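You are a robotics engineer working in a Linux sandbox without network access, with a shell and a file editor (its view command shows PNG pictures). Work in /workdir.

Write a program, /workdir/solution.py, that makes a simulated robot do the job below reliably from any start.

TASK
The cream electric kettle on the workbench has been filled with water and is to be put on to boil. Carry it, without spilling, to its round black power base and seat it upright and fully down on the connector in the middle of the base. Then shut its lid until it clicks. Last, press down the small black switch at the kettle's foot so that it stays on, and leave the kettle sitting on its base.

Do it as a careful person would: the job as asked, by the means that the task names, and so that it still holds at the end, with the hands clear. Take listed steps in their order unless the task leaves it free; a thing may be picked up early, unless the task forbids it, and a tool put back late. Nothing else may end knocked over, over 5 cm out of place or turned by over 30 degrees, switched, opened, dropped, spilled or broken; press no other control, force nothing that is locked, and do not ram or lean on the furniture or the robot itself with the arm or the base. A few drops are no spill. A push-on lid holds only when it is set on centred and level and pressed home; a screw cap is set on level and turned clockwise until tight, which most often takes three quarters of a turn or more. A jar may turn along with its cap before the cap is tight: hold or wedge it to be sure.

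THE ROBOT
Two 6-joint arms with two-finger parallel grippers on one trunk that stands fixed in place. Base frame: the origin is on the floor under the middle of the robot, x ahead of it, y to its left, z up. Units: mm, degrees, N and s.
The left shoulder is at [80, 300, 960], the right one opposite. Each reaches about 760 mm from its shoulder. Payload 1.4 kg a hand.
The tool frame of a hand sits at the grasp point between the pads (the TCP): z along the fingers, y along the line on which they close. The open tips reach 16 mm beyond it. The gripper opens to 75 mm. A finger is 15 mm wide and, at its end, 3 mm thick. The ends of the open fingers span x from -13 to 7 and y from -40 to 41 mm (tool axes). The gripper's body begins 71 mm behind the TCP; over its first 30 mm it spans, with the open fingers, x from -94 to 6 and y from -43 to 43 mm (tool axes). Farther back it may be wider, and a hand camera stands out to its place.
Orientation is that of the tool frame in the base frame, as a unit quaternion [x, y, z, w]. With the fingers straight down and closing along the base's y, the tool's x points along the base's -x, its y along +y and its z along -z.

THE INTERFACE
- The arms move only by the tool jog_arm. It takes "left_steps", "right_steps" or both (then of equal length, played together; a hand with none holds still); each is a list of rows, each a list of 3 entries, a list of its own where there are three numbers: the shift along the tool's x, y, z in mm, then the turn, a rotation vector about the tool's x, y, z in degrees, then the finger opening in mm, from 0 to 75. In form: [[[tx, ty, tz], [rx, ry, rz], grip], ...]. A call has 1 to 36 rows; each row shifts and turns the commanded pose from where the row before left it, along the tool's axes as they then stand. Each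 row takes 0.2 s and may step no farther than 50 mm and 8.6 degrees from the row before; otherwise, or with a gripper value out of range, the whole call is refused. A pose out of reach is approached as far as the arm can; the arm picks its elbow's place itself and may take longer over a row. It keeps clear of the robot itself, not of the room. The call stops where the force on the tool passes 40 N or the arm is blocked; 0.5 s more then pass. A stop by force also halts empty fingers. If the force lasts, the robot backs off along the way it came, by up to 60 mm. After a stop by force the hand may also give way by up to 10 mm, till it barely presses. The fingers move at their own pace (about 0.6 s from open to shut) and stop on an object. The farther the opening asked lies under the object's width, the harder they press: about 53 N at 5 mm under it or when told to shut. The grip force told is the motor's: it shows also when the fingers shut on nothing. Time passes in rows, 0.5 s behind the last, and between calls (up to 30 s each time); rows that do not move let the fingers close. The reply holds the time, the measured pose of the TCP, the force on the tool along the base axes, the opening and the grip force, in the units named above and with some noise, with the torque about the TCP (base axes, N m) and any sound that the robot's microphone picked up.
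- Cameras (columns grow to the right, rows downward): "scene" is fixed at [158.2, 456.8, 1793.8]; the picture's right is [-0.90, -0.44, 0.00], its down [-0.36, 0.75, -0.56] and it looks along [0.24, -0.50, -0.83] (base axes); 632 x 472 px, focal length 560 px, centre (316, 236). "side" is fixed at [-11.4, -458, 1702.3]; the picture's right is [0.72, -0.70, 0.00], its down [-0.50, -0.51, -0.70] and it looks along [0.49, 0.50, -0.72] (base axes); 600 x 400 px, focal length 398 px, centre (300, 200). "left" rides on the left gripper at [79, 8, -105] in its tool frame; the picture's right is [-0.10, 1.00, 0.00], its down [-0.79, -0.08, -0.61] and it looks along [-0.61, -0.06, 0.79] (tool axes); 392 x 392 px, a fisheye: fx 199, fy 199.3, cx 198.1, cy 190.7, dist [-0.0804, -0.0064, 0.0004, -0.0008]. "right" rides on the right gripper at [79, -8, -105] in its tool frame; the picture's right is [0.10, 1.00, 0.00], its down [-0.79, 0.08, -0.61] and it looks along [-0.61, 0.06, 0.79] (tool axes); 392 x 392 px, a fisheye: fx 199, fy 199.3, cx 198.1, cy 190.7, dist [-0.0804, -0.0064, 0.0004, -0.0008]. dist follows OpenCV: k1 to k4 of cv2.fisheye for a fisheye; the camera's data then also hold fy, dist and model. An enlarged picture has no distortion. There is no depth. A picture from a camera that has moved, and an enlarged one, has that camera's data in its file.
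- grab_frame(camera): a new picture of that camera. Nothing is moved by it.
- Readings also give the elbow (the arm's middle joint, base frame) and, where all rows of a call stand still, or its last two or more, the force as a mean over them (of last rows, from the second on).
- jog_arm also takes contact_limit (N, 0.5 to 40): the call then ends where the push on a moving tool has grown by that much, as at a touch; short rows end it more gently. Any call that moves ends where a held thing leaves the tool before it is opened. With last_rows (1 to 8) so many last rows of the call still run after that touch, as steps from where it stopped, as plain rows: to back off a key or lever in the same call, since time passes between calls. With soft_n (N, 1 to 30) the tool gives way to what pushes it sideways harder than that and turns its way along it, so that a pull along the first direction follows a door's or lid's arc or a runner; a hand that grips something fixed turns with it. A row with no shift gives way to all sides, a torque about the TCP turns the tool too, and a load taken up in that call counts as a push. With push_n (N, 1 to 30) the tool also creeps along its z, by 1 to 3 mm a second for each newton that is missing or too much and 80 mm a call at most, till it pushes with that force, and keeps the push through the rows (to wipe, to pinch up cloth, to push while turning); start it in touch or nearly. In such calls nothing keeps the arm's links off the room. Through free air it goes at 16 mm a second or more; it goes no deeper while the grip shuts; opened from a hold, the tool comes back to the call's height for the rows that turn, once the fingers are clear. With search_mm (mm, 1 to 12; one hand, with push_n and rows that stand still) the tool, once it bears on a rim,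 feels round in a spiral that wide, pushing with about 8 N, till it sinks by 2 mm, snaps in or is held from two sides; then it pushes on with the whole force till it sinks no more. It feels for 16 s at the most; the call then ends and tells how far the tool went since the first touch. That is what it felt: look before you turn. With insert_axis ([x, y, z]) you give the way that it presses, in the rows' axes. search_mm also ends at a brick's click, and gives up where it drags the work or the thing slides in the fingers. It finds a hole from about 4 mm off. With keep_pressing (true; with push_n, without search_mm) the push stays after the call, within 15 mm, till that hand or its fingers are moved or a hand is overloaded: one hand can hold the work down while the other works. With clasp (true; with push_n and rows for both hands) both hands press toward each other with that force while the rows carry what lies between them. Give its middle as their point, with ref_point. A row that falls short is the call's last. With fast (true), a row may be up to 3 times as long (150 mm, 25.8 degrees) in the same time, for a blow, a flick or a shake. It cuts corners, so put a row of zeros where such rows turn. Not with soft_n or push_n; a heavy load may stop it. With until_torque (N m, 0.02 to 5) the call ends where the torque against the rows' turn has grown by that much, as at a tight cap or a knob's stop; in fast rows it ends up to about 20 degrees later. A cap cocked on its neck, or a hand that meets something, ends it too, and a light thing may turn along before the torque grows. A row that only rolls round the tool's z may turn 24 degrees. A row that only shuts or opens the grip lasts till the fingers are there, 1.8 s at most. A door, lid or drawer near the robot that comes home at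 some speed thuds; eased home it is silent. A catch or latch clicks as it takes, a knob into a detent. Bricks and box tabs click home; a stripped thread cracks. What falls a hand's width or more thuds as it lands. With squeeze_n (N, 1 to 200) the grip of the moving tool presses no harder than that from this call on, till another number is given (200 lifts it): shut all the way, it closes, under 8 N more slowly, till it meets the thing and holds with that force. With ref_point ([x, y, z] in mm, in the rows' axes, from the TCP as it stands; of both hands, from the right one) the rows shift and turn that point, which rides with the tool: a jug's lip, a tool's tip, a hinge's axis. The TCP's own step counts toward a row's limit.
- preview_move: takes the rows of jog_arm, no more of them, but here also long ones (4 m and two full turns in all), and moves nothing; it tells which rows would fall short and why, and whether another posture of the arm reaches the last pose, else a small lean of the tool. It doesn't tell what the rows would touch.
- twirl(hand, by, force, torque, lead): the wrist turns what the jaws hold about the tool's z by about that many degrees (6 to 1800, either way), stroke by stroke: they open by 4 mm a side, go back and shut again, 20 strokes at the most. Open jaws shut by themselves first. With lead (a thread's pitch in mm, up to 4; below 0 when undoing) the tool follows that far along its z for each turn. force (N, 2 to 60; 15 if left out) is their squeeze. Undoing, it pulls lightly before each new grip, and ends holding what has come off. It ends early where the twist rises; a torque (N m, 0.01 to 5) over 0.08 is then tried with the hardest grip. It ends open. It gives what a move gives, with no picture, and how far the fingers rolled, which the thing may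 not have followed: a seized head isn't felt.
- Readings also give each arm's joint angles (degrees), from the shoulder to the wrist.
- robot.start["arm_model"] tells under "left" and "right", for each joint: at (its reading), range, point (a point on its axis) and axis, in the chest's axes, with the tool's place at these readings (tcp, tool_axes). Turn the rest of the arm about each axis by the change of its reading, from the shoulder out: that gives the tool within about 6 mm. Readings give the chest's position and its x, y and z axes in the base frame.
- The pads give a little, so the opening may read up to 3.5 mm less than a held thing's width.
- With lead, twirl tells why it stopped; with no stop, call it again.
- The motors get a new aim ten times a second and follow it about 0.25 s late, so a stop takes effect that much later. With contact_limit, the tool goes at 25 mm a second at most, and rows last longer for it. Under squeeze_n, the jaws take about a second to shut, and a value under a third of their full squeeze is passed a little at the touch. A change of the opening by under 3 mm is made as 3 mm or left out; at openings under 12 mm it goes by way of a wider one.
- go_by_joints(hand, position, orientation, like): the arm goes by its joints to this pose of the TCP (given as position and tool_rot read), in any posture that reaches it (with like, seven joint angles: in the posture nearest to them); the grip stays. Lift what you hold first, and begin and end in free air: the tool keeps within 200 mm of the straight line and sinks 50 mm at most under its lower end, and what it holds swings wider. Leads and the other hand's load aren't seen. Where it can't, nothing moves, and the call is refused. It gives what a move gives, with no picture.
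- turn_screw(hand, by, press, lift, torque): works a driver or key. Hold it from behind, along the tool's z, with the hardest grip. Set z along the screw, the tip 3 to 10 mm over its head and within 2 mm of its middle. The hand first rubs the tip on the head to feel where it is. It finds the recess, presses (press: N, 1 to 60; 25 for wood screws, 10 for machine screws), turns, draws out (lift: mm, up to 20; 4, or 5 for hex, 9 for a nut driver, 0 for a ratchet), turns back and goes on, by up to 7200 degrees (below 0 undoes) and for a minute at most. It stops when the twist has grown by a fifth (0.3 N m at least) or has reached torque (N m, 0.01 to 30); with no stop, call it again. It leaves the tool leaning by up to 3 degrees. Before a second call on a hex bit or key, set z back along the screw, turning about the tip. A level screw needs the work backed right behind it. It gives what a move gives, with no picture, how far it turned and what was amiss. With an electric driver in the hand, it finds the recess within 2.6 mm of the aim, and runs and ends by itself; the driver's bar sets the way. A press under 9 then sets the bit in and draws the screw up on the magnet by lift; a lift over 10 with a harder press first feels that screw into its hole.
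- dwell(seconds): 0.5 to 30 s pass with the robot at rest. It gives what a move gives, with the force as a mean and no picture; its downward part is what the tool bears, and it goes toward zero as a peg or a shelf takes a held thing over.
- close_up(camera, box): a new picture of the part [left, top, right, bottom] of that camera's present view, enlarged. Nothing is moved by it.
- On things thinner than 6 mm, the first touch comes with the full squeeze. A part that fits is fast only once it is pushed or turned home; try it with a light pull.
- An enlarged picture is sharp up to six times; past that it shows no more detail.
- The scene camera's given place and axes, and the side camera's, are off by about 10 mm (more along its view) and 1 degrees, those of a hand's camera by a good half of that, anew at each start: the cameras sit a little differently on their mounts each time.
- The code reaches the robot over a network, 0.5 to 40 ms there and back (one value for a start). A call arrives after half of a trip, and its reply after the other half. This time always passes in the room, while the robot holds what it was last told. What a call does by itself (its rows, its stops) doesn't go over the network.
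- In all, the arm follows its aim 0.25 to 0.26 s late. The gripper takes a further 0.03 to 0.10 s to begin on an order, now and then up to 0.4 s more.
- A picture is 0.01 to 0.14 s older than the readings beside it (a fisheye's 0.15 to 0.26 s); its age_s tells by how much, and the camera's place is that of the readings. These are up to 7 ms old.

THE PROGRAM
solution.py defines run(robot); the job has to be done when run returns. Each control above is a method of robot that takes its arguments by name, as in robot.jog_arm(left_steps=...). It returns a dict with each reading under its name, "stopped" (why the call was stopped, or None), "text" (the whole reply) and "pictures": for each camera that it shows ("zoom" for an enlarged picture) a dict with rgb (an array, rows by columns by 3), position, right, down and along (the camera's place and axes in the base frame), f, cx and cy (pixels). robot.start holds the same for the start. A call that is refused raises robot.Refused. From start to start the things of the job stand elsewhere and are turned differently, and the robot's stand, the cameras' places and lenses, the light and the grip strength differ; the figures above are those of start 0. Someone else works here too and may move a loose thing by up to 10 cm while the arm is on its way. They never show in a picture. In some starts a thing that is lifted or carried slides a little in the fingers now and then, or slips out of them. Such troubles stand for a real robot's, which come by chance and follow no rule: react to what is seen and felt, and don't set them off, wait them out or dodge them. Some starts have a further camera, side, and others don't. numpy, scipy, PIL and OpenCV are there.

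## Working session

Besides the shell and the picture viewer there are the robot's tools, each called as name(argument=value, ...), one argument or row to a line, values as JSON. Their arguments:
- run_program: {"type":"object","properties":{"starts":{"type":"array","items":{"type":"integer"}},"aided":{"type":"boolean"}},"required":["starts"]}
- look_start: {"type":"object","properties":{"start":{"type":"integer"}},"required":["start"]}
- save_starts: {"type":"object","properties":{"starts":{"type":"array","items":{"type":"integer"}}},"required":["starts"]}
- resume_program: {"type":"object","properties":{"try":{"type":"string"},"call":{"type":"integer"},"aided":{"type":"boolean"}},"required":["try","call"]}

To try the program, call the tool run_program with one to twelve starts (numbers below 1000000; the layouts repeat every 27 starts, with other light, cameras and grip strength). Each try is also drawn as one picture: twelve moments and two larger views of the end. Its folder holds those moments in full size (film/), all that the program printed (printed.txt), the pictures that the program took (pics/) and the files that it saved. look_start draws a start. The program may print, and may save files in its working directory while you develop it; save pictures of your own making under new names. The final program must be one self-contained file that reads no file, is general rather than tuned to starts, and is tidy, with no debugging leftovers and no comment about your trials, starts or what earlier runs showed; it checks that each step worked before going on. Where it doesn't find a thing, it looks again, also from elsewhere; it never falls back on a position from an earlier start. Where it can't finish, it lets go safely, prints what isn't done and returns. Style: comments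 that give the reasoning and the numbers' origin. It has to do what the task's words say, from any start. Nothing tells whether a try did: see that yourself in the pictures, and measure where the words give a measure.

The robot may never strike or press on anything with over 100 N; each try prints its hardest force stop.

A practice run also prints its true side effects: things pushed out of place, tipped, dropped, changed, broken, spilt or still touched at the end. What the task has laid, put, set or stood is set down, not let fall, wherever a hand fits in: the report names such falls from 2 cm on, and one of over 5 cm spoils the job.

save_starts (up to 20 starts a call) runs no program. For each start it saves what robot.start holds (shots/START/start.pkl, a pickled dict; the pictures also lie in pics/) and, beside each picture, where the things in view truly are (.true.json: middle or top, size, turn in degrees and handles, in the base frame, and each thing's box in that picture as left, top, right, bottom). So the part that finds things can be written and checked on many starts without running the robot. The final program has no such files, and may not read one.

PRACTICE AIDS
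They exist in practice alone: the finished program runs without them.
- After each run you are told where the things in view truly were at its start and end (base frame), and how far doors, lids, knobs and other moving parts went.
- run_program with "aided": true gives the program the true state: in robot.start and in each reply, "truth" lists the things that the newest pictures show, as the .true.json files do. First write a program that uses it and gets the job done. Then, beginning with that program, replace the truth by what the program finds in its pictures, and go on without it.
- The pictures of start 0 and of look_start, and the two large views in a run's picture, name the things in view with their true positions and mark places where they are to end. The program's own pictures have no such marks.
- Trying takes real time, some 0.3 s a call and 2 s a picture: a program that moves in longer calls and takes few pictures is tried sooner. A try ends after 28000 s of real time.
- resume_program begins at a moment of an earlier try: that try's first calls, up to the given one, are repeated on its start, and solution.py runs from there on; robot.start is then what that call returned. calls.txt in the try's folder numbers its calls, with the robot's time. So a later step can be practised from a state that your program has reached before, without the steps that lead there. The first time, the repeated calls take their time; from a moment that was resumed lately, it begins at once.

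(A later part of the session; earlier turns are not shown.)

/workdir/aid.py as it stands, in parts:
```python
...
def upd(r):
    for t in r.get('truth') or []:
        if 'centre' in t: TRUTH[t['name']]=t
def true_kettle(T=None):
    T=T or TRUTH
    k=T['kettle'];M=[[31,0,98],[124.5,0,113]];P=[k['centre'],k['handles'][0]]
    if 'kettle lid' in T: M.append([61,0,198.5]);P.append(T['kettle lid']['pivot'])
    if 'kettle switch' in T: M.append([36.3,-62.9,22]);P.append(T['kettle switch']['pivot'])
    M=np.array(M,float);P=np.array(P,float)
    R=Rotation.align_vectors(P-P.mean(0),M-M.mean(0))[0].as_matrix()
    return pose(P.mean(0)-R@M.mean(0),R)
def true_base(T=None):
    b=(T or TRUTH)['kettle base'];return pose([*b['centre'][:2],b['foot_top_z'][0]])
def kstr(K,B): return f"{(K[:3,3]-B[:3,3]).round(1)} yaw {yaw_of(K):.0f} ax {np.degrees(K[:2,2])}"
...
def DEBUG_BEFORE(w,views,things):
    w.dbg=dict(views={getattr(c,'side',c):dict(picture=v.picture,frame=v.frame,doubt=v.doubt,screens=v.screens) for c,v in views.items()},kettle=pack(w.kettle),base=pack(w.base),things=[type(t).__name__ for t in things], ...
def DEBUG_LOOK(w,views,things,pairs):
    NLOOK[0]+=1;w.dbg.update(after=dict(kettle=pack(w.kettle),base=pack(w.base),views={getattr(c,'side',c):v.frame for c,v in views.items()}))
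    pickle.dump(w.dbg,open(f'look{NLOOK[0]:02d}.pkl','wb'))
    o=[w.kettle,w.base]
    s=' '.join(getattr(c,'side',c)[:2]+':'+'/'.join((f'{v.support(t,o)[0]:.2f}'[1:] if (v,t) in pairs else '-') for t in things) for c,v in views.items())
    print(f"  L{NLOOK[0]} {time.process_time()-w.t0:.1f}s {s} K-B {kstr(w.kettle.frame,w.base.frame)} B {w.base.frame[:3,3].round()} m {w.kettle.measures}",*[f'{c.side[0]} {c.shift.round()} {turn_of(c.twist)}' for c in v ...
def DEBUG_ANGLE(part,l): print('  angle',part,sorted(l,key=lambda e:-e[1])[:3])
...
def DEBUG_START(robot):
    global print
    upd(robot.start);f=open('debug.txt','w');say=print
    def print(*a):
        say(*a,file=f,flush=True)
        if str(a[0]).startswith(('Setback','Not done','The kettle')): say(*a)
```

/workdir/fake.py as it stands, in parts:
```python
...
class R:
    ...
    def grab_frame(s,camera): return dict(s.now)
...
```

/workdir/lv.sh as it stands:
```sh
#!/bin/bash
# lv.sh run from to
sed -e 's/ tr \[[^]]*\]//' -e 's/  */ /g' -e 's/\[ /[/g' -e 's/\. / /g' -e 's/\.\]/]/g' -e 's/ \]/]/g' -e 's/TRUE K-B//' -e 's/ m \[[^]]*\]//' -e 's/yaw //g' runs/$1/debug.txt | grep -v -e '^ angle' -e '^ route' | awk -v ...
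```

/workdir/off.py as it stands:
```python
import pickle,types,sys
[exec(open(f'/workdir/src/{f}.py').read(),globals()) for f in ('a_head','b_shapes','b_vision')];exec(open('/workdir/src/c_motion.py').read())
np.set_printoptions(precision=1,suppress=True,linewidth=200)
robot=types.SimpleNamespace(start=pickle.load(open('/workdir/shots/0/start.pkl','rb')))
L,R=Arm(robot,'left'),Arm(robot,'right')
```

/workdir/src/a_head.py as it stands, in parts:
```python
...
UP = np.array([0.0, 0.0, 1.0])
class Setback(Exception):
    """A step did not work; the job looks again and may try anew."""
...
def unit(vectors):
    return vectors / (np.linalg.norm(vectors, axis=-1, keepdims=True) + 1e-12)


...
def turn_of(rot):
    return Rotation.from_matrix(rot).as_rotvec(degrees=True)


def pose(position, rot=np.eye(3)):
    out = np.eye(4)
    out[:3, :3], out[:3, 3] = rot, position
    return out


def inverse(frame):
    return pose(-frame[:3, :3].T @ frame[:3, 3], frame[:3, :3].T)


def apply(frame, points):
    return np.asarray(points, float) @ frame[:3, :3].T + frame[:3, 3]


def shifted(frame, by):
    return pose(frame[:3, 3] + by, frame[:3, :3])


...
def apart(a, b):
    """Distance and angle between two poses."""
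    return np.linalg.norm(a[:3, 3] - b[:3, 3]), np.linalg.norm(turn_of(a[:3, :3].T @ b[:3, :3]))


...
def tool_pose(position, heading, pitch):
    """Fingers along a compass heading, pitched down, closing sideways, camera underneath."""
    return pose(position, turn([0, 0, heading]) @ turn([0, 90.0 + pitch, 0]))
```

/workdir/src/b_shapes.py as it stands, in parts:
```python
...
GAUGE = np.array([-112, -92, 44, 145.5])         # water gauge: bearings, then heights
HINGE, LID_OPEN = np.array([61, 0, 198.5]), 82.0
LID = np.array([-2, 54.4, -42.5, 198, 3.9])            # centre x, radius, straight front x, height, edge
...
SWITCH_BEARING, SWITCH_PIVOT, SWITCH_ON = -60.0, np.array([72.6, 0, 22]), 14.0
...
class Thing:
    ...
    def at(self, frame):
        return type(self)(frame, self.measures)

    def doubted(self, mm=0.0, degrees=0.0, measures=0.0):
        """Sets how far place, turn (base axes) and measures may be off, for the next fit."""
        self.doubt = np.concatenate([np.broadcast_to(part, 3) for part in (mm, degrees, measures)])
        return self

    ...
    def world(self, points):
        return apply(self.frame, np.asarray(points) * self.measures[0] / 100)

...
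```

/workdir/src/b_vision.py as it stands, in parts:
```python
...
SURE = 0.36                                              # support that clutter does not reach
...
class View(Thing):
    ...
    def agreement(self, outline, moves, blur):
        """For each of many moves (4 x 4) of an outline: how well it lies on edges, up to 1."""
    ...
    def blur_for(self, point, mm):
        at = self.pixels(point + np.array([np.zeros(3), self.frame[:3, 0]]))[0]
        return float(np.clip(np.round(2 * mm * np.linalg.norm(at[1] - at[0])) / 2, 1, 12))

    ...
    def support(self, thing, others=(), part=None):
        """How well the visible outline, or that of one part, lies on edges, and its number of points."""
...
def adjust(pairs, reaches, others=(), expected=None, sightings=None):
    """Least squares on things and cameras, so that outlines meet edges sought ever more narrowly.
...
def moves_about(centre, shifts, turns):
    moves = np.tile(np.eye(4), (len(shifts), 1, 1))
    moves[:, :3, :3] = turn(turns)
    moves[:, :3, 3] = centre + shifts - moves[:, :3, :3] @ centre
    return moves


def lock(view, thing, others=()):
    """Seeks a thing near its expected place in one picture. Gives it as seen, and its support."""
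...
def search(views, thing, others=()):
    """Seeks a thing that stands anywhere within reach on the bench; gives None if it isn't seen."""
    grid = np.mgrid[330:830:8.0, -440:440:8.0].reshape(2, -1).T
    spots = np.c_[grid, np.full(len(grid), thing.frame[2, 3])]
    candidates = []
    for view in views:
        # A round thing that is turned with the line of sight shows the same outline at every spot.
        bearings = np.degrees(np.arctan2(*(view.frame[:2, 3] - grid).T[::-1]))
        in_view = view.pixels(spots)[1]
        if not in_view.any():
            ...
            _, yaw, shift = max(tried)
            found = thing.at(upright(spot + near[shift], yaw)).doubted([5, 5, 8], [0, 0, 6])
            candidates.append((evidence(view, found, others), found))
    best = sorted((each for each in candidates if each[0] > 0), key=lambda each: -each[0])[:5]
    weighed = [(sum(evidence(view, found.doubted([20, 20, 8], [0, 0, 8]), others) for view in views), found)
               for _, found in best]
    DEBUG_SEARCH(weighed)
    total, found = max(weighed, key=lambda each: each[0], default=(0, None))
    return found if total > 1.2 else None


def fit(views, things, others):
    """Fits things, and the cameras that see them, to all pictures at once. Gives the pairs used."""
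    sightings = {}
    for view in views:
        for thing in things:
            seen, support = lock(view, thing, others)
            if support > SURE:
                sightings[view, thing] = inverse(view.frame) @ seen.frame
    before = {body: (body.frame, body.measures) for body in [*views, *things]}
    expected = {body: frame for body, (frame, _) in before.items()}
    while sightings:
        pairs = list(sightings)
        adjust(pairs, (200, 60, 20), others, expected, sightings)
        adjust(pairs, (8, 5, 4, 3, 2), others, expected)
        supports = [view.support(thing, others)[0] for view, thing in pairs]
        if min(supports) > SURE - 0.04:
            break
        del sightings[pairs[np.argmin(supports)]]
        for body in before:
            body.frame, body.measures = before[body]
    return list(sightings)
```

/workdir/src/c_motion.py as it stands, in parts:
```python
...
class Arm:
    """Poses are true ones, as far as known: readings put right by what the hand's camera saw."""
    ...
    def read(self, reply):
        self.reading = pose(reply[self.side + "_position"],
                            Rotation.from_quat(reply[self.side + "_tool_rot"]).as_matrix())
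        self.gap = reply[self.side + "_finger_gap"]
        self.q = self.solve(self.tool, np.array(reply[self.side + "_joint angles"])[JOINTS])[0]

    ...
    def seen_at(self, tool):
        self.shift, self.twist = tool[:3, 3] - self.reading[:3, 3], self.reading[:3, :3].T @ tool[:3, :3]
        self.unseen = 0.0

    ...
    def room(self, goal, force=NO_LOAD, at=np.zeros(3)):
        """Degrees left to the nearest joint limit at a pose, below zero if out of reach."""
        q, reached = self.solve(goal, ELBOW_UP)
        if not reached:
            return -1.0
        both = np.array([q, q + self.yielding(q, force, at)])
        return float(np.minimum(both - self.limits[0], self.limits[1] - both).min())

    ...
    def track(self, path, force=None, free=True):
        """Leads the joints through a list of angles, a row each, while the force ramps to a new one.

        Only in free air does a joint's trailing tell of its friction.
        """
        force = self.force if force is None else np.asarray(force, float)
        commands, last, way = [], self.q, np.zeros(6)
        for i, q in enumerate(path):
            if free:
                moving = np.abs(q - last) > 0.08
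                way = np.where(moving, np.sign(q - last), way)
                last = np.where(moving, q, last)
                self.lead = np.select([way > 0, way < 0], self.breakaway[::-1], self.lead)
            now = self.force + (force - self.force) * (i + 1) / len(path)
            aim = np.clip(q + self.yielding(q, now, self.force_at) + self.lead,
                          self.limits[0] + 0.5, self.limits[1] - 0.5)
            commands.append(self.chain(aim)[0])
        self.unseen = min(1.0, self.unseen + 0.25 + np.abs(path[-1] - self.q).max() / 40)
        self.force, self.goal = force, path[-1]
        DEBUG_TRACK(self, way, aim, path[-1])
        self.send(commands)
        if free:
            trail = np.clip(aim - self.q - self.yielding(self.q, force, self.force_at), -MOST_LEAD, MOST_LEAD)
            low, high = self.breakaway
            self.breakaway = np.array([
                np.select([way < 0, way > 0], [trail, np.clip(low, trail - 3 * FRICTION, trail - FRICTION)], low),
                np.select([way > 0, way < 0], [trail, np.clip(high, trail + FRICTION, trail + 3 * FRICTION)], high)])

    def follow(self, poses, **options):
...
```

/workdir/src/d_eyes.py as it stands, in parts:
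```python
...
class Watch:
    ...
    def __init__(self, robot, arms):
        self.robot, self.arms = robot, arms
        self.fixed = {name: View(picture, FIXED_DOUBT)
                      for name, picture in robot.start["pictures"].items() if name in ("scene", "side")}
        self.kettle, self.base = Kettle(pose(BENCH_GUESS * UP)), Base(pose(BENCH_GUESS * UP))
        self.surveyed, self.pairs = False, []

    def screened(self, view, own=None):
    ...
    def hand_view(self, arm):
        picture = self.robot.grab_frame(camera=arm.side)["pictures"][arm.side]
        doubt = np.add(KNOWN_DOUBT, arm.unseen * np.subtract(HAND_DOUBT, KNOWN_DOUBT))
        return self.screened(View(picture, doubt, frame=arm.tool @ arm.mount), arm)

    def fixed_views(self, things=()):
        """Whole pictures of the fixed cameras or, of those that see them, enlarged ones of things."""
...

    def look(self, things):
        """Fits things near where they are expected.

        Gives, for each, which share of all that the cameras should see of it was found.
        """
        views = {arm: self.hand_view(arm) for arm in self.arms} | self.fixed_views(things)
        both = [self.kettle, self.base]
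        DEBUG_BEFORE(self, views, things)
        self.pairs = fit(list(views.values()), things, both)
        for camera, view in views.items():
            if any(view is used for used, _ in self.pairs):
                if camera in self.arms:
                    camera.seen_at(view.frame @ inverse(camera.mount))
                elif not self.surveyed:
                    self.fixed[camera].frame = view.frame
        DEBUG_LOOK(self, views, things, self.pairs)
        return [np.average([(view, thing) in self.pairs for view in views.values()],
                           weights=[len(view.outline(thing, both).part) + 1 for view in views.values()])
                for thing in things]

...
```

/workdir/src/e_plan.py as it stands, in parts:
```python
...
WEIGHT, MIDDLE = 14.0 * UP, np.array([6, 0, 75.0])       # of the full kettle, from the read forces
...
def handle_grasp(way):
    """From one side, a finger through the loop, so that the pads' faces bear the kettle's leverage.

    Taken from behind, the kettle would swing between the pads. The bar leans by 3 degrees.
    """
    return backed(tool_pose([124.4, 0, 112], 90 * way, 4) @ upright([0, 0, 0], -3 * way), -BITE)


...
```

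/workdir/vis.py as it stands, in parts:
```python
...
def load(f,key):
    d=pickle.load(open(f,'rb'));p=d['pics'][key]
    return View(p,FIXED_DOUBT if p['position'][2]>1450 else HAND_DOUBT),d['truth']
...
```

View /workdir/runs/016_start1/film.png

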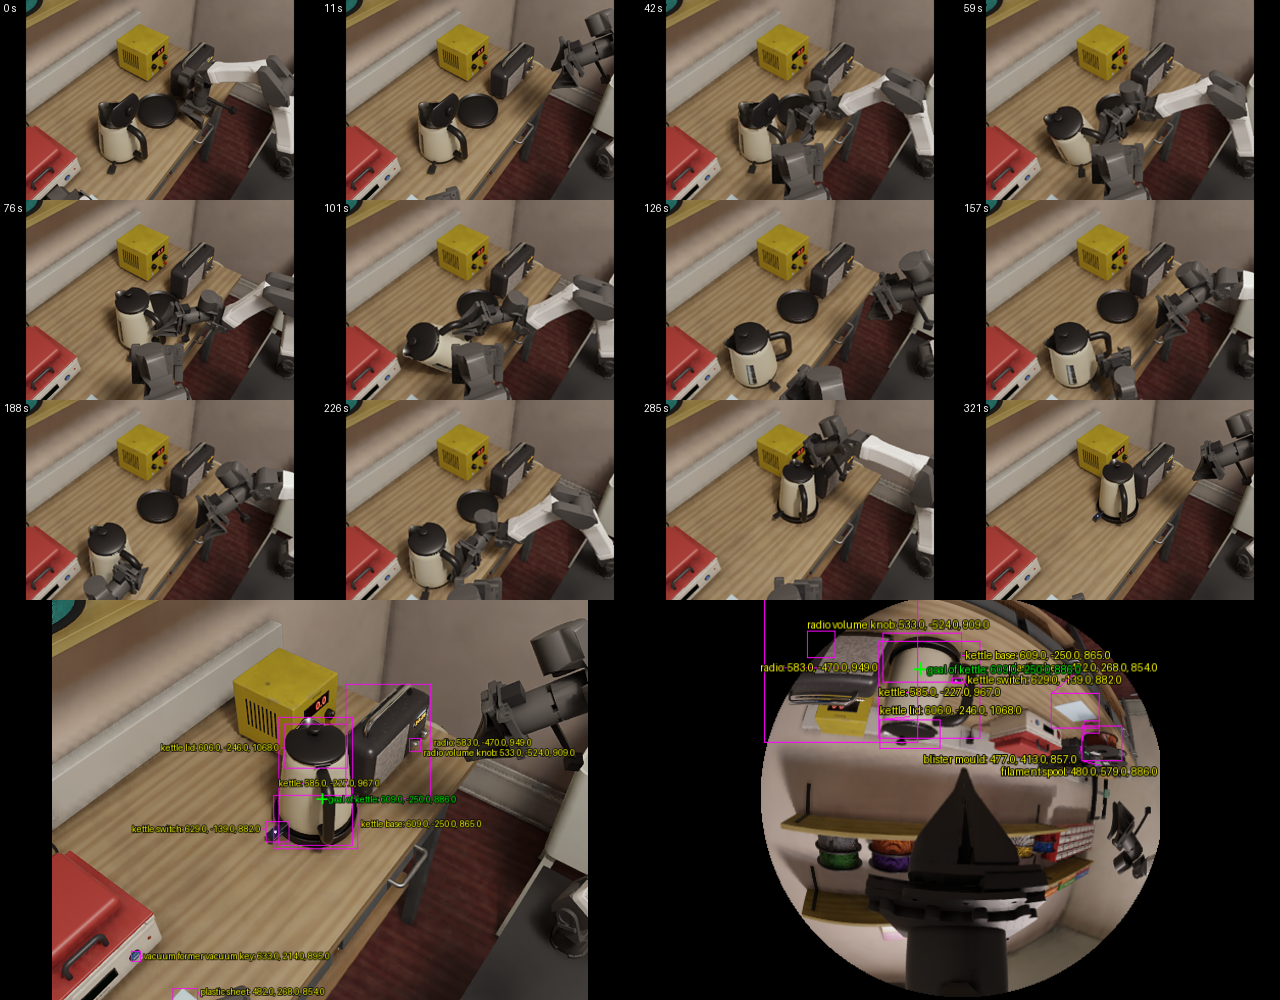

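```bash
cd /workdir && sed -n 44,56p runs/016_start1/calls.txt | cut -c1-150; cat > lift_job.py <<'E'

def run(robot):
    DEBUG_START(robot)
    robot.start.update({k:v for k,v in START.items() if k not in robot.start})
    robot.start['pictures']=robot.grab_frame(camera='right')['pictures']
    arm=Arm(robot,'right');arm.grip=0.0
    upd(robot.grab_frame(camera='scene'))
    arm.force_at=apply(inverse(arm.tool)@true_kettle(),MIDDLE)
    arm.breakaway = arm.breakaway * [1, 1.5, 1.4, 1.5, 1.5, 1]
    t0=arm.tool
    def rel(): 
        s=inverse(arm.tool)@true_kettle()@handle_grasp(1);print('rel',s[:3,3],turn_of(s[:3,:3]))
    rel();arm.follow([t0]*10,force=WEIGHT,free=False);rel()
    for i in range(1,11):
        arm.follow([shifted(t0,4*i*UP)]);rel()
E
python3 - <<'E'
import pickle
s=pickle.load(open('/workdir/shots/1/start.pkl','rb'))
import json,numpy as np
open('/workdir/lift_job.py','a').write('START='+json.dumps({k:s[k] for k in ('arm_model','chest position')},default=lambda a:a.tolist())+'\n')
E
./build.sh src/a_head.py src/b_shapes.py src/b_vision.py src/c_motion.py src/d_eyes.py src/e_plan.py aid.py lift_job.py; python3 -m py_compile solution.py; python3 -c "
exec(open('solution.py').read());print(handle_grasp(1),handle_grasp(-1))"
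```

```text
44 48.7 s jog_arm
45 50.0 s jog_arm
46 50.1 s grab_frame
47 50.1 s grab_frame
48 50.2 s close_up
49 50.2 s close_up
50 53.9 s jog_arm
51 56.3 s jog_arm
52 57.4 s jog_arm
53 57.5 s grab_frame
54 57.5 s grab_frame
55 57.5 s close_up
56 57.6 s close_upTraceback (most recent call last):
  File "<string>", line 2, in <module>
    exec(open('solution.py').read());print(handle_grasp(1),handle_grasp(-1))
    ~~~~^^^^^^^^^^^^^^^^^^^^^^^^^^^^
  File "<string>", line 1119, in <module>
NameError: name 'false' is not defined. Did you mean: 'False'?
```

```bash
cd /workdir && sed -i 's/^START=/false=False;true=True;null=None;START=/' lift_job.py && ./build.sh src/a_head.py src/b_shapes.py src/b_vision.py src/c_motion.py src/d_eyes.py src/e_plan.py aid.py lift_job.py; python3 -c "
exec(open('solution.py').read());print(handle_grasp(1),handle_grasp(-1))"
```

```text
[[  0.1  -1.    0.  124.4]
 [ -0.1  -0.    1.   15. ]
 [ -1.   -0.1  -0.1 111. ]
 [  0.    0.    0.    1. ]] [[  0.1   1.    0.  124.4]
 [  0.1  -0.   -1.  -15. ]
 [ -1.    0.1  -0.1 111. ]
 [  0.    0.    0.    1. ]]
```

```bash
cd /workdir && sed -i 's/handle_grasp(1)/handle_grasp(-1)/' lift_job.py && ./build.sh src/a_head.py src/b_shapes.py src/b_vision.py src/c_motion.py src/d_eyes.py src/e_plan.py aid.py lift_job.py
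```

```text
(no output)
```

resume_program(
  try="016_start1",
  call=49,
  aided=true,
)

```text
start 1: the program ran to its end; ended at 63 s after 13 calls; force stops 0; side effects: kettle is still touched; picture: runs/017_start1/film.png
truly, at the start (base frame, mm): kettle middle [567.0, -5.0, 951.0], turned 178.0 degrees; kettle base top [597.0, -229.0, 870.0], turned 3.0 degrees; kettle lid middle [545.0, -5.0, 1110.0], turned to 81.9 degrees (shut 0.0, open 82.0); kettle switch middle [546.0, 92.0, 875.0], turned to -0.0 degrees (shut 0.0, open 14.0); plastic sheet middle [482.0, 268.0, 854.0], turned -88.0 degrees; blister mould middle [477.0, 413.0, 857.0], turned -88.0 degrees; kettle base middle [597.0, -229.0, 865.0], turned -177.0 degrees; vacuum former power switch middle [627.0, 364.0, 895.0], turned to -12.0 degrees (shut -12.0, open 12.0); vacuum former vacuum key middle [633.0, 214.0, 895.0], slid to -0.0 (shut 0.0, open 3.0); tea drawer middle [590.0, -338.0, 718.0], slid to 0.0 (shut 0.0, open 330.0); radio middle [583.0, -468.0, 949.0], turned -88.0 degrees; scenery drawer middle [569.0, 192.0, 718.0], slid to 0.0 (shut 0.0, open 330.0); radio volume knob middle [533.0, -522.0, 909.0], turned to 0.0 degrees (shut 0.0, open 270.0); filament spool middle [480.0, 579.0, 886.0], turned 122.0 degrees; radio tuning knob middle [535.0, -569.0, 909.0], turned to 0.0 degrees (shut 0.0, open 270.0); vacuum former middle [742.0, 278.0, 899.0], turned -88.0 degrees
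truly, at the end (base frame, mm): kettle middle [556.0, 23.0, 967.0], turned -161.0 degrees; kettle base top [597.0, -229.0, 870.0], turned 3.0 degrees; kettle lid middle [584.0, 52.0, 1066.0], turned to 2.9 degrees (shut 0.0, open 82.0); kettle switch middle [500.0, 89.0, 877.0], turned to 0.0 degrees (shut 0.0, open 14.0); vacuum former vacuum key middle [633.0, 214.0, 895.0], slid to -0.0 (shut 0.0, open 3.0); plastic sheet middle [482.0, 268.0, 854.0], turned -88.0 degrees; kettle base middle [597.0, -229.0, 865.0], turned -177.0 degrees; scenery drawer middle [569.0, 192.0, 718.0], slid to 0.0 (shut 0.0, open 330.0); vacuum former lid middle [754.0, 279.0, 966.0], turned to -0.0 degrees (shut 0.0, open 100.0); vacuum former middle [742.0, 278.0, 899.0], turned -88.0 degrees; blister mould middle [477.0, 413.0, 857.0], turned -88.0 degrees
truly, parts that move: kettle lid turns from 0 (shut) to 82 (open) degrees: 81.9 at the start, 2.9 to 82 on the way, 2.9 at the end; kettle switch turns from 0 (shut) to 14 (open) degrees: -0 at the start, -0 to -0 on the way, 0 at the end; vacuum former power switch turns from -12 (shut) to 12 (open) degrees: -12 at the start, -12 to -12 on the way, -12 at the end; vacuum former vacuum key slides from 0 (shut) to 3 (open) mm: -0 at the start, -0 to -0 on the way, -0 at the end; tea drawer slides from 0 (shut) to 330 (open) mm: 0 at the start, 0 to 0 on the way, 0 at the end; scenery drawer slides from 0 (shut) to 330 (open) mm: 0 at the start, 0 to 0 on the way, 0 at the end; radio volume knob turns from 0 (shut) to 270 (open) degrees: 0 at the start, 0 to 0 on the way, 0 at the end; radio tuning knob turns from 0 (shut) to 270 (open) degrees: 0 at the start, 0 to 0 on the way, 0 at the end
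```

```bash
cd /workdir && ./lv.sh 017_start1 | sed 's/B \[597[^]]*\]//' | paste - - | cut -c1-220
```

```text
1 rel [-2.3 1.7 -1.6] [0.1 0.5 -2.5]	2   53.0 r p [476 15 966] e [1.4 0.8 4.6] [0.5 -2.6 0.4] W 14 F -13.2 gap 20.5/53 |  [2.1 223 2.2] 178 ax [-1.4 0.1]  lid 81.9 sw 0.0
3 rel [3.4 3.8 -2.2] [0 1 -0.8]	4   54.0 r p [476 14 970] e [1.4 0.2 4.5] [0.5 -2.6 0] W 14 F -16.6 gap 20.5/54 |  [2.9 222.2 6.4] 178 ax [-1.7 0.4]  lid 81.9 sw 0.0
5 rel [3.9 3.5 -2.3] [-0.5 1.2 -1.2]	6   54.9 r p [473 14 970] e [-1.8 0.1 0.5] [0.1 -0.6 0.5] W 14 F -17.2 gap 20.5/55 |  [-4.5 221.9 1.9] 179 ax [0.4 0.8]  lid 81.8 sw 0.0
7 rel [4 3.6 -2.2] [-0.4 1.3 -1.1]	8   55.9 r p [474 14 973] e [-1.6 -0.2 -0.4] [-0.2 0.3 0.2] W 14 F -17.0 gap 20.5/54 |  [-6.4 220.7 3] 178 ax [1.5 0.7]  lid 81.8 sw 0.0
9 rel [3.8 3.4 -2] [-0.1 0.9 -0.9]	10   56.8 r p [475 15 976] e [0.2 0.7 -1.3] [0 0.5 -0] W 14 F -16.5 gap 20.5/54 |  [-4.7 220.9 5.7] 178 ax [1.6 0.9]  lid 81.8 sw 0.0
11 rel [4 3.2 -1.9] [-0.1 1.2 -0.9]	12   57.8 r p [474 14 981] e [-0.7 0.1 -0.2] [-0.1 -0.3 -0] W 14 F -17.4 gap 20.5/54 |  [-4.6 220.5 12.5] 178 ax [1 0.7]  lid 81.8 sw 0.0
13 rel [3.4 3.4 -2.2] [-0.2 1 -0.8]	14   58.7 r p [475 15 984] e [0.1 0.4 -1.3] [0.1 0.1 -0.1] W 14 F -18.2 gap 20.5/54 |  [-4.8 220.6 13.8] 178 ax [1.5 0.6]  lid 81.8 sw 0.0
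15 rel [4.1 3.4 -1.8] [0.2 1 -0.6]	16   59.6 r p [486 17 1021] e [10.9 2.4 31.4] [2.2 -10.6 -0.3] W 14 F -15.9 gap 40.3/4 |  [-27.7 219.6 20.3] -179 ax [13.4 7.1]  lid 34.3 sw 0.0
17 rel [11.7 13.6 -0.5] [-5.8 10.1 21.7]	18   60.8 r p [471 15 1005] e [-4.3 0.6 11.2] [0.5 -0 1.4] W 14 F -6.7 gap 21.3/54 |  [-16.4 240.5 16.2] -162 ax [1.5 12]  lid 2.9 sw -0.0
19 rel [19.5 8 -4.6] [-18.8 13.9 0.2]	20   61.7 r p [471 15 1004] e [-4.5 0.7 6.2] [0.5 -0.2 1.4] W 14 F -5.9 gap 21.3/54 |  [-16 240.3 16.1] -162 ax [1.4 12]  lid 2.9 sw -0.0
21 rel [18.9 7.8 -4.5] [-18.7 13.9 0.3]	22   62.7 r p [474 15 1003] e [-1.5 1 1.4] [0.7 -0.5 1] W 14 F -7.8 gap 21.3/54 |  [-13.3 242 15.9] -161 ax [0.9 11.7]  lid 2.9 sw 0.0
23 rel [19.1 8.9 -5.1] [-19.6 13.8 -0]	
```

```bash
cd /workdir && cat >> src/b_vision.py <<'E'


def leanings(views, thing, others):
    """The likeliest poses of a thing that may have been turned by 30 degrees, tipped by 20 and shifted by 6 cm."""
    centre, tried = thing.world(100 * UP), []
    grid = np.mgrid[-66:67:6.0, -66:67:6.0].reshape(2, -1).T
    for yaw, *lean in product(range(-30, 31, 12), *[range(-18, 19, 9)] * 2):
        guess = thing.at(moves_about(centre, np.zeros((1, 3)), [[*lean, yaw]])[0] @ thing.frame)
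        total, across, offsets = 0.0, [np.eye(3) / 10], [np.zeros(3)]
        for view in views:
            outline = view.outline(guess, others)
            if len(outline.part) > 50:
                sight = unit(centre - view.frame[:3, 3])
                axes = unit(np.cross(sight, [view.frame[:3, 0], np.cross(sight, view.frame[:3, 0])]))
                score = view.agreement(outline, moves_about(centre, grid @ axes, 0 * grid @ axes),
                                       view.blur_for(centre, 4.0))
                total += score.max() * np.sqrt(len(outline.part))
                across.append(axes)
                offsets.append(grid[np.argmax(score)])
        shift, miss = np.linalg.lstsq(np.concatenate(across), np.concatenate(offsets), rcond=None)[:2]
        tried.append((total - np.sqrt(miss[0]) / 30, shifted(guess.frame, shift)))
    return [frame for _, frame in sorted(tried, key=lambda each: -each[0])[:4]]
E
cat > lk.py <<'E'
exec(open('/workdir/vis.py').read())
def unpack(p):
    t={'Kettle':Kettle,'Base':Base}[p[0]](p[1].copy(),p[2]);t.doubt=p[3].copy();return t
def getlook(run,n):
    d=pickle.load(open(f'/workdir/runs/{run}/look{n:02d}.pkl','rb'));V={}
    for k,v in d['views'].items():
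        V[k]=View(v['picture'],(0,0),v['screens'],v['frame']);V[k].doubt=v['doubt']
    return d,V,unpack(d['kettle']),unpack(d['base'])
E
cat > t7.py <<'E'
exec(open('lk.py').read())
for n in (8,10,12,16):
    d,V,K,B=getlook('016_start1',n);K.measures[1]=3;t=time.time();TK=true_kettle(d['truth'])
    print(n,'true',kstr(TK,np.eye(4)),'prior',kstr(K.frame,np.eye(4)),{k:len(v.outline(K,[B]).part) for k,v in V.items()})
    F=leanings(V.values(),K,[]);print('  t',round(time.time()-t,1))
    for f in F:
        d,V,_,_=getlook('016_start1',n);k=K.at(f).doubted(12,5);p=fit(list(V.values()),[k],[k,B])
        print('    ',np.array(apart(f,TK)),'->',np.array(apart(k.frame,TK)),{c:round(float(v.support(k,[B])[0]),2) for c,v in V.items() if (v,k) in p})
for n in (21,22,27):
  for db in ((8,3),(12,5),(15,7)):
    d,V,K,B=getlook('016_start1',n);K=unpack(d['after']['kettle']).doubted(3,1);v=V['right'];o=v.doubt[[0,3]];v.doubted(*db);s,sup=lock(v,K,[B]);print(n,o,db,round(sup,2),turn_of(v.frame[:3,:3].T@s.frame[:3,:3]@K.frame[:3,:3].T@v.frame[:3,:3]))
E
python3 t7.py
```

```text
8 true [587.    0.1 871.1] yaw -165 ax [ 1.9 13.4] prior [604.4  -7.3 899. ] yaw 178 ax [-0.7 -0.1] {'left': 130, 'right': 65, 'scene': 142, 'side': 198}
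  t 5.9
     [12.5  6.1] -> [2.9 1. ] {'left': 0.57, 'right': 0.34, 'scene': 0.6, 'side': 0.53}
     [20.2 13.3] -> [4.1 1.3] {'left': 0.58, 'right': 0.45, 'scene': 0.59, 'side': 0.55}
     [21.9 13.1] -> [3.1 1.1] {'left': 0.57, 'scene': 0.6, 'side': 0.55}
     [14.3  6.3] -> [3.9 1.3] {'left': 0.58, 'right': 0.61, 'scene': 0.6, 'side': 0.54}
10 true [582.8 -55.1 869. ] yaw -177 ax [ 6.  10.3] prior [606.9 -70.4 893.6] yaw 168 ax [-0.7  0. ] {'left': 137, 'right': 72, 'scene': 142, 'side': 195}
  t 6.1
     [6.8 8.9] -> [4.6 0.5] {'left': 0.56, 'right': 0.56, 'scene': 0.57, 'side': 0.57}
     [6.9 3.4] -> [4.8 0.5] {'left': 0.56, 'right': 0.59, 'scene': 0.57, 'side': 0.58}
     [19.   8.6] -> [5.3 0.6] {'left': 0.55, 'right': 0.59, 'scene': 0.57, 'side': 0.57}
     [29.  12.1] -> [4.2 0.4] {'left': 0.56, 'right': 0.42, 'scene': 0.56, 'side': 0.58}
12 true [569.7 -85.3 867.6] yaw 178 ax [5.1 2. ] prior [ 586.9 -130.8  890.6] yaw 160 ax [ 1.7 -0.7] {'left': 138, 'right': 82, 'scene': 151, 'side': 195}
  t 6.1
     [10.6  3.9] -> [3.4 0.7] {'left': 0.47, 'scene': 0.53, 'side': 0.58}
     [15.9  5.7] -> [3.7 0.6] {'left': 0.46, 'right': 0.55, 'scene': 0.54, 'side': 0.58}
     [12.5 12.2] -> [3.3 0.7] {'left': 0.46, 'scene': 0.53, 'side': 0.58}
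     [22.5 13.1] -> [4.  0.7] {'left': 0.47, 'scene': 0.54, 'side': 0.58}
16 true [ 549.5 -101.9  874.9] yaw -151 ax [12.7 10.7] prior [ 612.9 -229.9  934.4] yaw 143 ax [-7.2  2.1] {'left': 172, 'right': 87, 'scene': 146, 'side': 195}
  t 6.2
     [165.8  65.6] -> [165.8  65.6] {}
     [222.5  96.3] -> [222.5  96.3] {}
     [153.1  75.1] -> [153.1  75.1] {}
     [157.7  85.4] -> [157.7  85.4] {}
21 [8. 3.] (8, 3) 0.11 [-1.3  2.8  2.3]
21 [8. 3.] (12, 5) 0.49 [-4.6 -7.8 -8.3]
21 [8. 3.] (15, 7) 0.49 [-4.7 -7.8 -8.2]
22 [8. 3.] (8, 3) 0.17 [-3.2 -5.  -1.4]
22 [8. 3.] (12, 5) 0.58 [-3.7 -8.1 -7.8]
22 [8. 3.] (15, 7) 0.58 [-3.8 -8.  -7.8]
27 [8. 3.] (8, 3) 0.24 [-3.7 -5.3 -1.8]
27 [8. 3.] (12, 5) 0.46 [-3.7 -8.  -8. ]
27 [8. 3.] (15, 7) 0.46 [-3.8 -7.8 -7.9]
```

```bash
cd /workdir && cat > t8.py <<'E'
exec(open('lk.py').read())
for run in sys.argv[1:]:
  for r in sorted(glob.glob(f'runs/{run}*')):
    E={'table':[],'air':[],'seat':[]};last=None
    for f in sorted(glob.glob(r+'/look*.pkl')):
        d=pickle.load(open(f,'rb'))
        if 'kettle' not in d['truth']: continue
        TK,TB=true_kettle(d['truth']),true_base(d['truth']);K,B=d['after']['kettle'][1],d['after']['base'][1]
        t=TK[:3,3]-TB[:3,3];e=np.r_[K[:3,3]-B[:3,3]-t,np.degrees(K[:2,2]-TK[:2,2])]
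        if np.abs(e).max()<10: E['table' if t[2]<4 else 'seat' if t[2]<18 and np.hypot(*t[:2])<6 else 'air'].append(e)
        last=np.r_[t,np.degrees(TK[:2,2])]
    print(r[5:],len(d['views']),'size',round(d['after']['kettle'][2][0],1),'dz',round(B[2,3]-TB[2,3],1),'table',np.mean(E['table'],0)[:3],'seat',np.mean(E['seat'],0) if E['seat'] else '','max',np.abs(E['seat']).max(0) if E['seat'] else '','end',last)
E
python3 t8.py 015 016
```

```text
015_start9 4 size 99.7 dz -7.0 table [ 2.4  1.2 -0.3] seat [ 1.1  1.1 -2.7 -0.2 -0.4] max [1.5 2.2 3.3 0.2 0.8] end [-2.   0.  15.9 -0.   0. ]
016_start1 4 size 100.2 dz 1.7 table [-1.8 -0.1 -2.3] seat [ 1.8 -0.8 -3.4 -0.3 -0.1] max [2.  1.6 4.5 0.4 0.3] end [-0.7  2.  16.5  0.1  0.2]
016_start10 4 size 99.5 dz -3.3 table [ 0.5  0.9 -1.8] seat [ 0.7 -0.3 -3.4  0.  -0.4] max [0.8 0.9 3.8 0.2 0.7] end [-1.9 -2.5 16.4 -0.2  0.2]
016_start12 4 size 99.4 dz 1.5 table [-0.5 -1.8 -1.5] seat [ 1.1 -0.3 -3.2  0.2  0.2] max [1.5 1.3 4.6 0.7 0.4] end [-1.4 -1.2 16.4 -0.2  0.2]
016_start18 4 size 99.5 dz 5.9 table [-1.6 -1.9  0.2] seat [ 1.3 -0.1 -3.  -0.1 -0.1] max [1.5 0.4 3.8 0.2 0.2] end [-2.9  1.  16.2 -0.1  0.2]
016_start3 4 size 99.3 dz 7.0 table [ 0.7 -1.  -0.9] seat [ 1.6  0.6 -3.  -0.   0.3] max [2.  0.8 3.7 0.5 0.4] end [-0.4 -0.3 16.2 -0.3 -0. ]
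```

```bash
cd /workdir && python3 - <<'E'
s=open('src/b_vision.py').read()
a=s.index("def fit(views");b=s.index("def leanings")
lean=s[b:].replace("product(range(-30, 31, 12), *[range(-18, 19, 9)] * 2)","product(range(-30, 31, 15), *[range(-20, 21, 10)] * 2)").replace("[:4]]","[:2]]").replace("def leanings(views, thing, others):","def leanings(views, thing):").replace("view.outline(guess, others)","view.outline(guess)")
s=s[:a]+lean+'''

def fit(views, things, others):
    """Fits things, and the cameras that see them, to all pictures at once. Gives the pairs used.

    One view that shows little of a thing can be mistaken, so a third of all that the cameras
    should see of it has to be found.
    """
    sightings, due = {}, {}
    for view, thing in product(views, things):
        seen, support = lock(view, thing, others)
        due[view, thing] = len(view.outline(thing, others).part)
        if support > SURE:
            sightings[view, thing] = inverse(view.frame) @ seen.frame

    def confirmed(thing):
        return sum(due[view, thing] * (((view, thing) in sightings) - 1 / 3) for view in views) > 0

    before = {body: (body.frame, body.measures) for body in [*views, *things]}
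    expected = {body: frame for body, (frame, _) in before.items()}
    while pairs := [(view, thing) for view, thing in sightings if confirmed(thing)]:
        adjust(pairs, (200, 60, 20), others, expected, sightings)
        adjust(pairs, (8, 5, 4, 3, 2), others, expected)
        supports = [view.support(thing, others)[0] for view, thing in pairs]
        if min(supports) > SURE - 0.04:
            break
        del sightings[pairs[np.argmin(supports)]]
        for body in before:
            body.frame, body.measures = before[body]
    return pairs
'''
s=s.replace('''    return found if total > 1.2 else None''','''    return [found.frame] if total > 1.2 else []''').replace('''Seeks a thing that stands anywhere within reach on the bench; gives None if it isn't seen.''','''Seeks a thing that stands anywhere within reach on the bench; gives its pose, if any, in a list.''')
open('src/b_vision.py','w').write(s)

s=open('src/d_eyes.py').read()
a=s.index("    def look(self")
s=s[:a]+'''    def whole_views(self):
        return [*map(self.hand_view, self.arms), *self.fixed_views().values()]

    def look(self, things):
        """Fits things near where they are expected, and the hands by them. Gives those not seen."""
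        views = {arm: self.hand_view(arm) for arm in self.arms} | self.fixed_views(things)
        DEBUG_BEFORE(self, views, things)
        pairs = fit(list(views.values()), things, [self.kettle, self.base])
        for camera, view in views.items():
            used = any((view, thing) in pairs for thing in things)
            if camera in self.arms and used:
                camera.seen_at(view.frame @ inverse(camera.mount))
            elif camera in self.arms and pairs:  # others see what this one should: seek wider next time
                camera.unseen = min(2.0, camera.unseen + 0.5)
            elif used and not self.surveyed:
                self.fixed[camera].frame = view.frame
        showing = [view for view, thing in pairs if thing is self.kettle]
        self.find_angle(showing, 1, [0, LID_AJAR, *range(10, 91, 12)])
        self.find_angle(showing, 2, np.add.outer([0, SWITCH_ON], [-2, 0, 2]).ravel())
        DEBUG_LOOK(self, views, things, pairs)
        return [thing for thing in things if not any(thing is seen for _, seen in pairs)]

    def find_angle(self, views, part, angles):
        """Sets the kettle's lid (part 1) or switch (2) to the angle that suits the pictures best, if any does."""
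        def support(angle):
            self.kettle.measures[part] = angle
            found, points = np.transpose([view.support(self.kettle, [self.base], part) for view in views] + [(0, 5)])
            return np.average(found, weights=points)
        before = self.kettle.measures[part]
        DEBUG_ANGLE(part, [(angle, round(float(support(angle)), 2)) for angle in angles])
        self.kettle.measures[part] = max((0.12, before), *((support(angle), angle) for angle in angles))[1]

    def keep_up(self, things):
        """Finds things where they are expected, else wherever they have got to."""
        for thing in self.look(things):
            before, views = thing.frame, self.whole_views()
            if thing is self.kettle:
                thing.measures[1] = LID_AJAR     # a jolt throws it shut, and this outline suits either way
                guesses, doubt = leanings(views, thing) + self.on_bench(views, thing), (15, 6)
            else:
                under = pose([*self.kettle.frame[:2, 3], before[2, 3]])
                guesses, doubt = self.on_bench(views, thing) + [under], ([25, 25, 0.5],)
            for thing.frame in guesses:
                if not self.look([thing.doubted(*doubt)]):
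                    break
            else:
                thing.frame = before
                raise Setback(f"the {type(thing).__name__.lower()} was lost from view")

    def on_bench(self, views, thing):
        return search(views, thing.at(pose(self.base.frame[2, 3] * UP)), [self.kettle] * (thing is self.base))

    def survey(self):
        """Finds both things, their size, the bench's height and where the cameras really are."""
        views = self.whole_views()
        for thing in self.kettle, self.base:
            found = self.on_bench(views, thing)
            if not found:
                raise Setback(f"the {type(thing).__name__.lower()} is nowhere to be seen")
            thing.frame = found[0]
        if self.look([self.kettle.doubted([20, 20, 8], [0, 0, 8], [1.5, 3, 0]), self.base.doubted([20, 20, 8])]):
            raise Setback("the kettle or its base was not seen again")
        self.base.measures[0] = self.kettle.measures[0]          # they are made for each other
        self.surveyed = True
'''
s=s.replace("        self.surveyed, self.pairs = False, []\n","        self.surveyed = False\n")
open('src/d_eyes.py','w').write(s)

s=open('src/b_shapes.py').read()
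s=s.replace("HINGE, LID_OPEN = np.array([61, 0, 198.5]), 82.0","HINGE, LID_OPEN, LID_AJAR = np.array([61, 0, 198.5]), 82.0, 3.0     # ajar: resting on its catch")
open('src/b_shapes.py','w').write(s)
s=open('src/c_motion.py').read()
s=s.replace("self.unseen = min(1.0, self.unseen + 0.25 + np.abs(path[-1] - self.q).max() / 40)","self.unseen = max(self.unseen, min(1.0, self.unseen + 0.25 + np.abs(path[-1] - self.q).max() / 40))")
open('src/c_motion.py','w').write(s)
E
python3 - <<'E'
import os;os.chdir('/workdir')
exec(open('off.py').read())
for x,y,z,h in [(330, 280, 1180, -30), (290, 200, 1160, -5), (340, 380, 1180, -45),(340,380,1180,-20),(360,340,1200,-25),(380,360,1210,-25),(300,140,1150,-10),(400,300,1230,-35)]:
    print(x,y,z,h,L.room(tool_pose([x,y,z],h,38)))
E
```

```text
330 280 1180 -30 16.850583816022677
290 200 1160 -5 22.4564788509836
340 380 1180 -45 -1.0
340 380 1180 -20 11.580172980421182
360 340 1200 -25 10.10842337376478
380 360 1210 -25 5.765465856197309
300 140 1150 -10 26.575757474573784
400 300 1230 -35 -1.0
```

```bash
cd /workdir && for r in 1 10 12 18 3; do echo == $r; f=runs/016_start$r/debug.txt; n=$(grep -n PRESSER $f | head -1 | cut -d: -f1); tail -n +$n $f | awk '/angle/{gsub(/ /,"");printf "%s ", $0; next} /PRESSER/{print "\n" $0; next} /click/{sub(/ tr \[[^]]*\]/,"");gsub(/  */," ");print "\n" $0}' | cut -c1-420; echo; done
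```

```text
== 1

PRESSER right room gap heading pitch [ 26.5  22.7 225.   35.    0. ]
angle1[(3,0.49),(0,0.36),(10,0.16)] angle2[(0,0.49),(2,0.42),(-2,0.39)] 
 . 281.8 r p [ 604. -294. 1081.] e [ 1.2 -7.5 -5.1] [-1.3 0.4 -1.5] W -13 F 11.6 gap 0.0/41 | TRUE K-B [-0.7 2. 16.5] yaw 140 ax [0.1 0.2] B [ 609. -250. 853.] lid -0.0 sw 0.0 heard: click
angle1[(0,0.51),(3,0.44),(10,0.15)] angle2[(0,0.52),(-2,0.49),(2,0.4)] 
PRESSER right room gap heading pitch [ 45.4  22.2 195.   30.    0. ]
angle1[(0,0.48),(3,0.42),(10,0.13)] angle2[(0,0.54),(-2,0.43),(2,0.42)] angle1[(0,0.48),(3,0.41),(10,0.13)] angle2[(0,0.52),(2,0.4),(-2,0.37)] 
 . 308.6 r p [ 620. -130. 897.] e [-3.7 4.4 -7. ] [0.2 1.3 1.2] W -7 F 6.0 gap 0.0/41 | TRUE K-B [-0.7 2. 16.5] yaw 140 ax [0.1 0.2] B [ 609. -250. 853.] lid -0.0 sw 14.0 heard: click
angle1[(0,0.58),(3,0.44),(10,0.16)] angle2[(12.0,0.41),(14.0,0.39),(16.0,0.32)] 

== 10

PRESSER right room gap heading pitch [ 16.8  15.7 225.   25.    0. ]
angle1[(82,0.53),(90,0.25),(74,0.24)] angle2[(0,0.25),(2,0.21),(-2,0.2)] angle1[(3,0.44),(0,0.34),(10,0.21)] angle2[(0,0.26),(2,0.23),(-2,0.21)] 
 . 107.7 r p [ 673. -199. 1087.] e [-1.8 -4.5 -3.3] [-0.4 0.7 -0.7] W -9 F 8.3 gap 0.0/40 | TRUE K-B [-1.9 -2.5 16.4] yaw 150 ax [-0.2 0.2] B [ 686. -153. 866.] lid -0.0 sw 0.0 heard: click
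angle1[(3,0.44),(0,0.4),(10,0.13)] angle2[(0,0.28),(2,0.23),(-2,0.22)] 
PRESSER left room gap heading pitch [ 31.8  32.5 180.   30.  -45. ]
angle1[(3,0.42),(0,0.41),(10,0.15)] angle2[(0,0.43),(2,0.33),(-2,0.31)] angle1[(0,0.4),(3,0.39),(10,0.14)] angle2[(0,0.52),(2,0.44),(-2,0.41)] 
 . 136.1 l p [665. -17. 874.] e [-11. 20.2 -37.3] [4.1 6. 1.7] W -9 F 5.9 gap 0.0/38 | TRUE K-B [-1.9 -2.5 16.4] yaw 150 ax [-0.2 0.2] B [ 686. -153. 866.] lid -0.0 sw 14.0 heard: click
angle1[(0,0.52),(3,0.42),(10,0.14)] angle2[(14.0,0.31),(12.0,0.3),(16.0,0.24)] 

== 12

PRESSER right room gap heading pitch [ 20.6  18.7 195.   35.    0. ]
angle1[(82,0.53),(0,0.28),(3,0.23)] angle2[(0,0.25),(2,0.22),(-2,0.21)] angle1[(3,0.47),(0,0.38),(10,0.17)] angle2[(16.0,0.17),(14.0,0.15),(12.0,0.13)] 
 . 182.3 r p [ 605. -257. 1090.] e [ 2.4 -4. -5.5] [-0.9 0.3 -0.7] W -15 F 10.2 gap 0.0/41 | TRUE K-B [-1.5 -1.1 16.3] yaw -176 ax [-0.2 -0.1] B [ 591. -224. 865.] lid -0.0 sw 0.0 heard: click
angle1[(3,0.49),(0,0.44),(10,0.16)] angle2[(16.0,0.19),(14.0,0.15),(12.0,0.13)] angle1[(3,0.5),(0,0.44),(10,0.18)] angle2[(-2,0.32),(0,0.29),(2,0.2)] 
PRESSER right room gap heading pitch [ 59.7  29.7 180.   40.    0. ]
angle1[(3,0.43),(0,0.38),(10,0.17)] angle2[(-2,0.34),(0,0.33),(2,0.23)] angle1[(3,0.42),(0,0.39),(90,0.14)] angle2[(-2,0.25),(0,0.25),(2,0.17)] 
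 . 214.6 r p [ 512. -136. 911.] e [-5.4 -2.2 -6.2] [-0.7 1.8 0.1] W -7 F 7.6 gap 0.0/41 | TRUE K-B [-1.4 -1.2 16.4] yaw -176 ax [-0.2 0.2] B [ 591. -224. 865.] lid -0.0 sw 14.0 heard: click
angle1[(0,0.46),(3,0.43),(10,0.17)] angle2[(12.0,0.3),(14.0,0.26),(16.0,0.21)] 

== 18

PRESSER right room gap heading pitch [ 32.1  21.9 165.   35.    0. ]
angle1[(82,0.56),(0,0.32),(90,0.26)] angle2[(0,0.4),(-2,0.39),(2,0.34)] angle1[(3,0.46),(0,0.4),(10,0.17)] angle2[(-2,0.45),(0,0.44),(2,0.37)] 
 . 116.5 r p [ 508. -202. 1082.] e [-2. 7.6 -4.2] [0.9 1.1 1.7] W -13 F 12.5 gap 0.0/42 | TRUE K-B [-2.9 1. 16.2] yaw -176 ax [-0.1 0.2] B [ 500. -245. 850.] lid -0.0 sw 0.0 heard: click
angle1[(0,0.45),(3,0.45),(10,0.18)] angle2[(-2,0.46),(0,0.43),(2,0.35)] 
PRESSER left room gap heading pitch [ 68.9  23.6 120.   30.    0. ]
angle1[(0,0.44),(3,0.33),(10,0.17)] angle2[(-2,0.51),(0,0.46),(2,0.38)] angle1[(0,0.45),(3,0.33),(10,0.16)] angle2[(0,0.43),(-2,0.34),(2,0.34)] 
 . 143.0 l p [ 428. -137. 897.] e [-4.1 4.2 -7.3] [ 1.1 1.3 -0.1] W -3 F 3.1 gap 0.0/41 | TRUE K-B [-2.9 1. 16.2] yaw -176 ax [-0.1 0.2] B [ 500. -245. 850.] lid -0.0 sw 14.0 heard: click
angle1[(0,0.49),(3,0.36),(10,0.16)] angle2[(12.0,0.43),(14.0,0.4),(16.0,0.31)] 

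== 3

PRESSER right room gap heading pitch [ 29.7   8.7 210.   15.   45. ]
angle1[(82,0.44),(0,0.3),(3,0.27)] angle2[(-2,0.28),(0,0.25),(14.0,0.23)] angle1[(3,0.4),(0,0.36),(10,0.2)] angle2[(-2,0.22),(0,0.22),(2,0.19)] 
 . 118.4 r p [ 683. -166. 1074.] e [-3.7 0.9 -8.8] [-0.1 2. 0.3] W -17 F 16.0 gap 0.0/45 | TRUE K-B [-0.9 -0.1 16. ] yaw -175 ax [-0.1 -0. ] B [ 678. -136. 852.] lid -0.0 sw 0.0 heard: click
angle1[(0,0.44),(3,0.44),(10,0.19)] angle2[(0,0.24),(-2,0.21),(2,0.19)] 
PRESSER right room gap heading pitch [ 45.6  29.6 180.   40.    0. ]
angle1[(0,0.41),(3,0.36),(10,0.2)] angle2[(0,0.34),(-2,0.28),(2,0.24)] angle1[(0,0.42),(3,0.3),(10,0.17)] angle2[(0,0.33),(-2,0.27),(2,0.23)] 
 . 147.8 r p [595. -44. 902.] e [-5.1 -1.3 -7.8] [-0.8 1.4 0.1] W -9 F 8.6 gap 0.0/46 | TRUE K-B [-0.9 -0.1 16. ] yaw -175 ax [-0.1 -0. ] B [ 678. -136. 852.] lid -0.0 sw 14.0 heard: click
angle1[(0,0.52),(3,0.37),(10,0.2)] angle2[(12.0,0.34),(14.0,0.33),(16.0,0.29)] 
```

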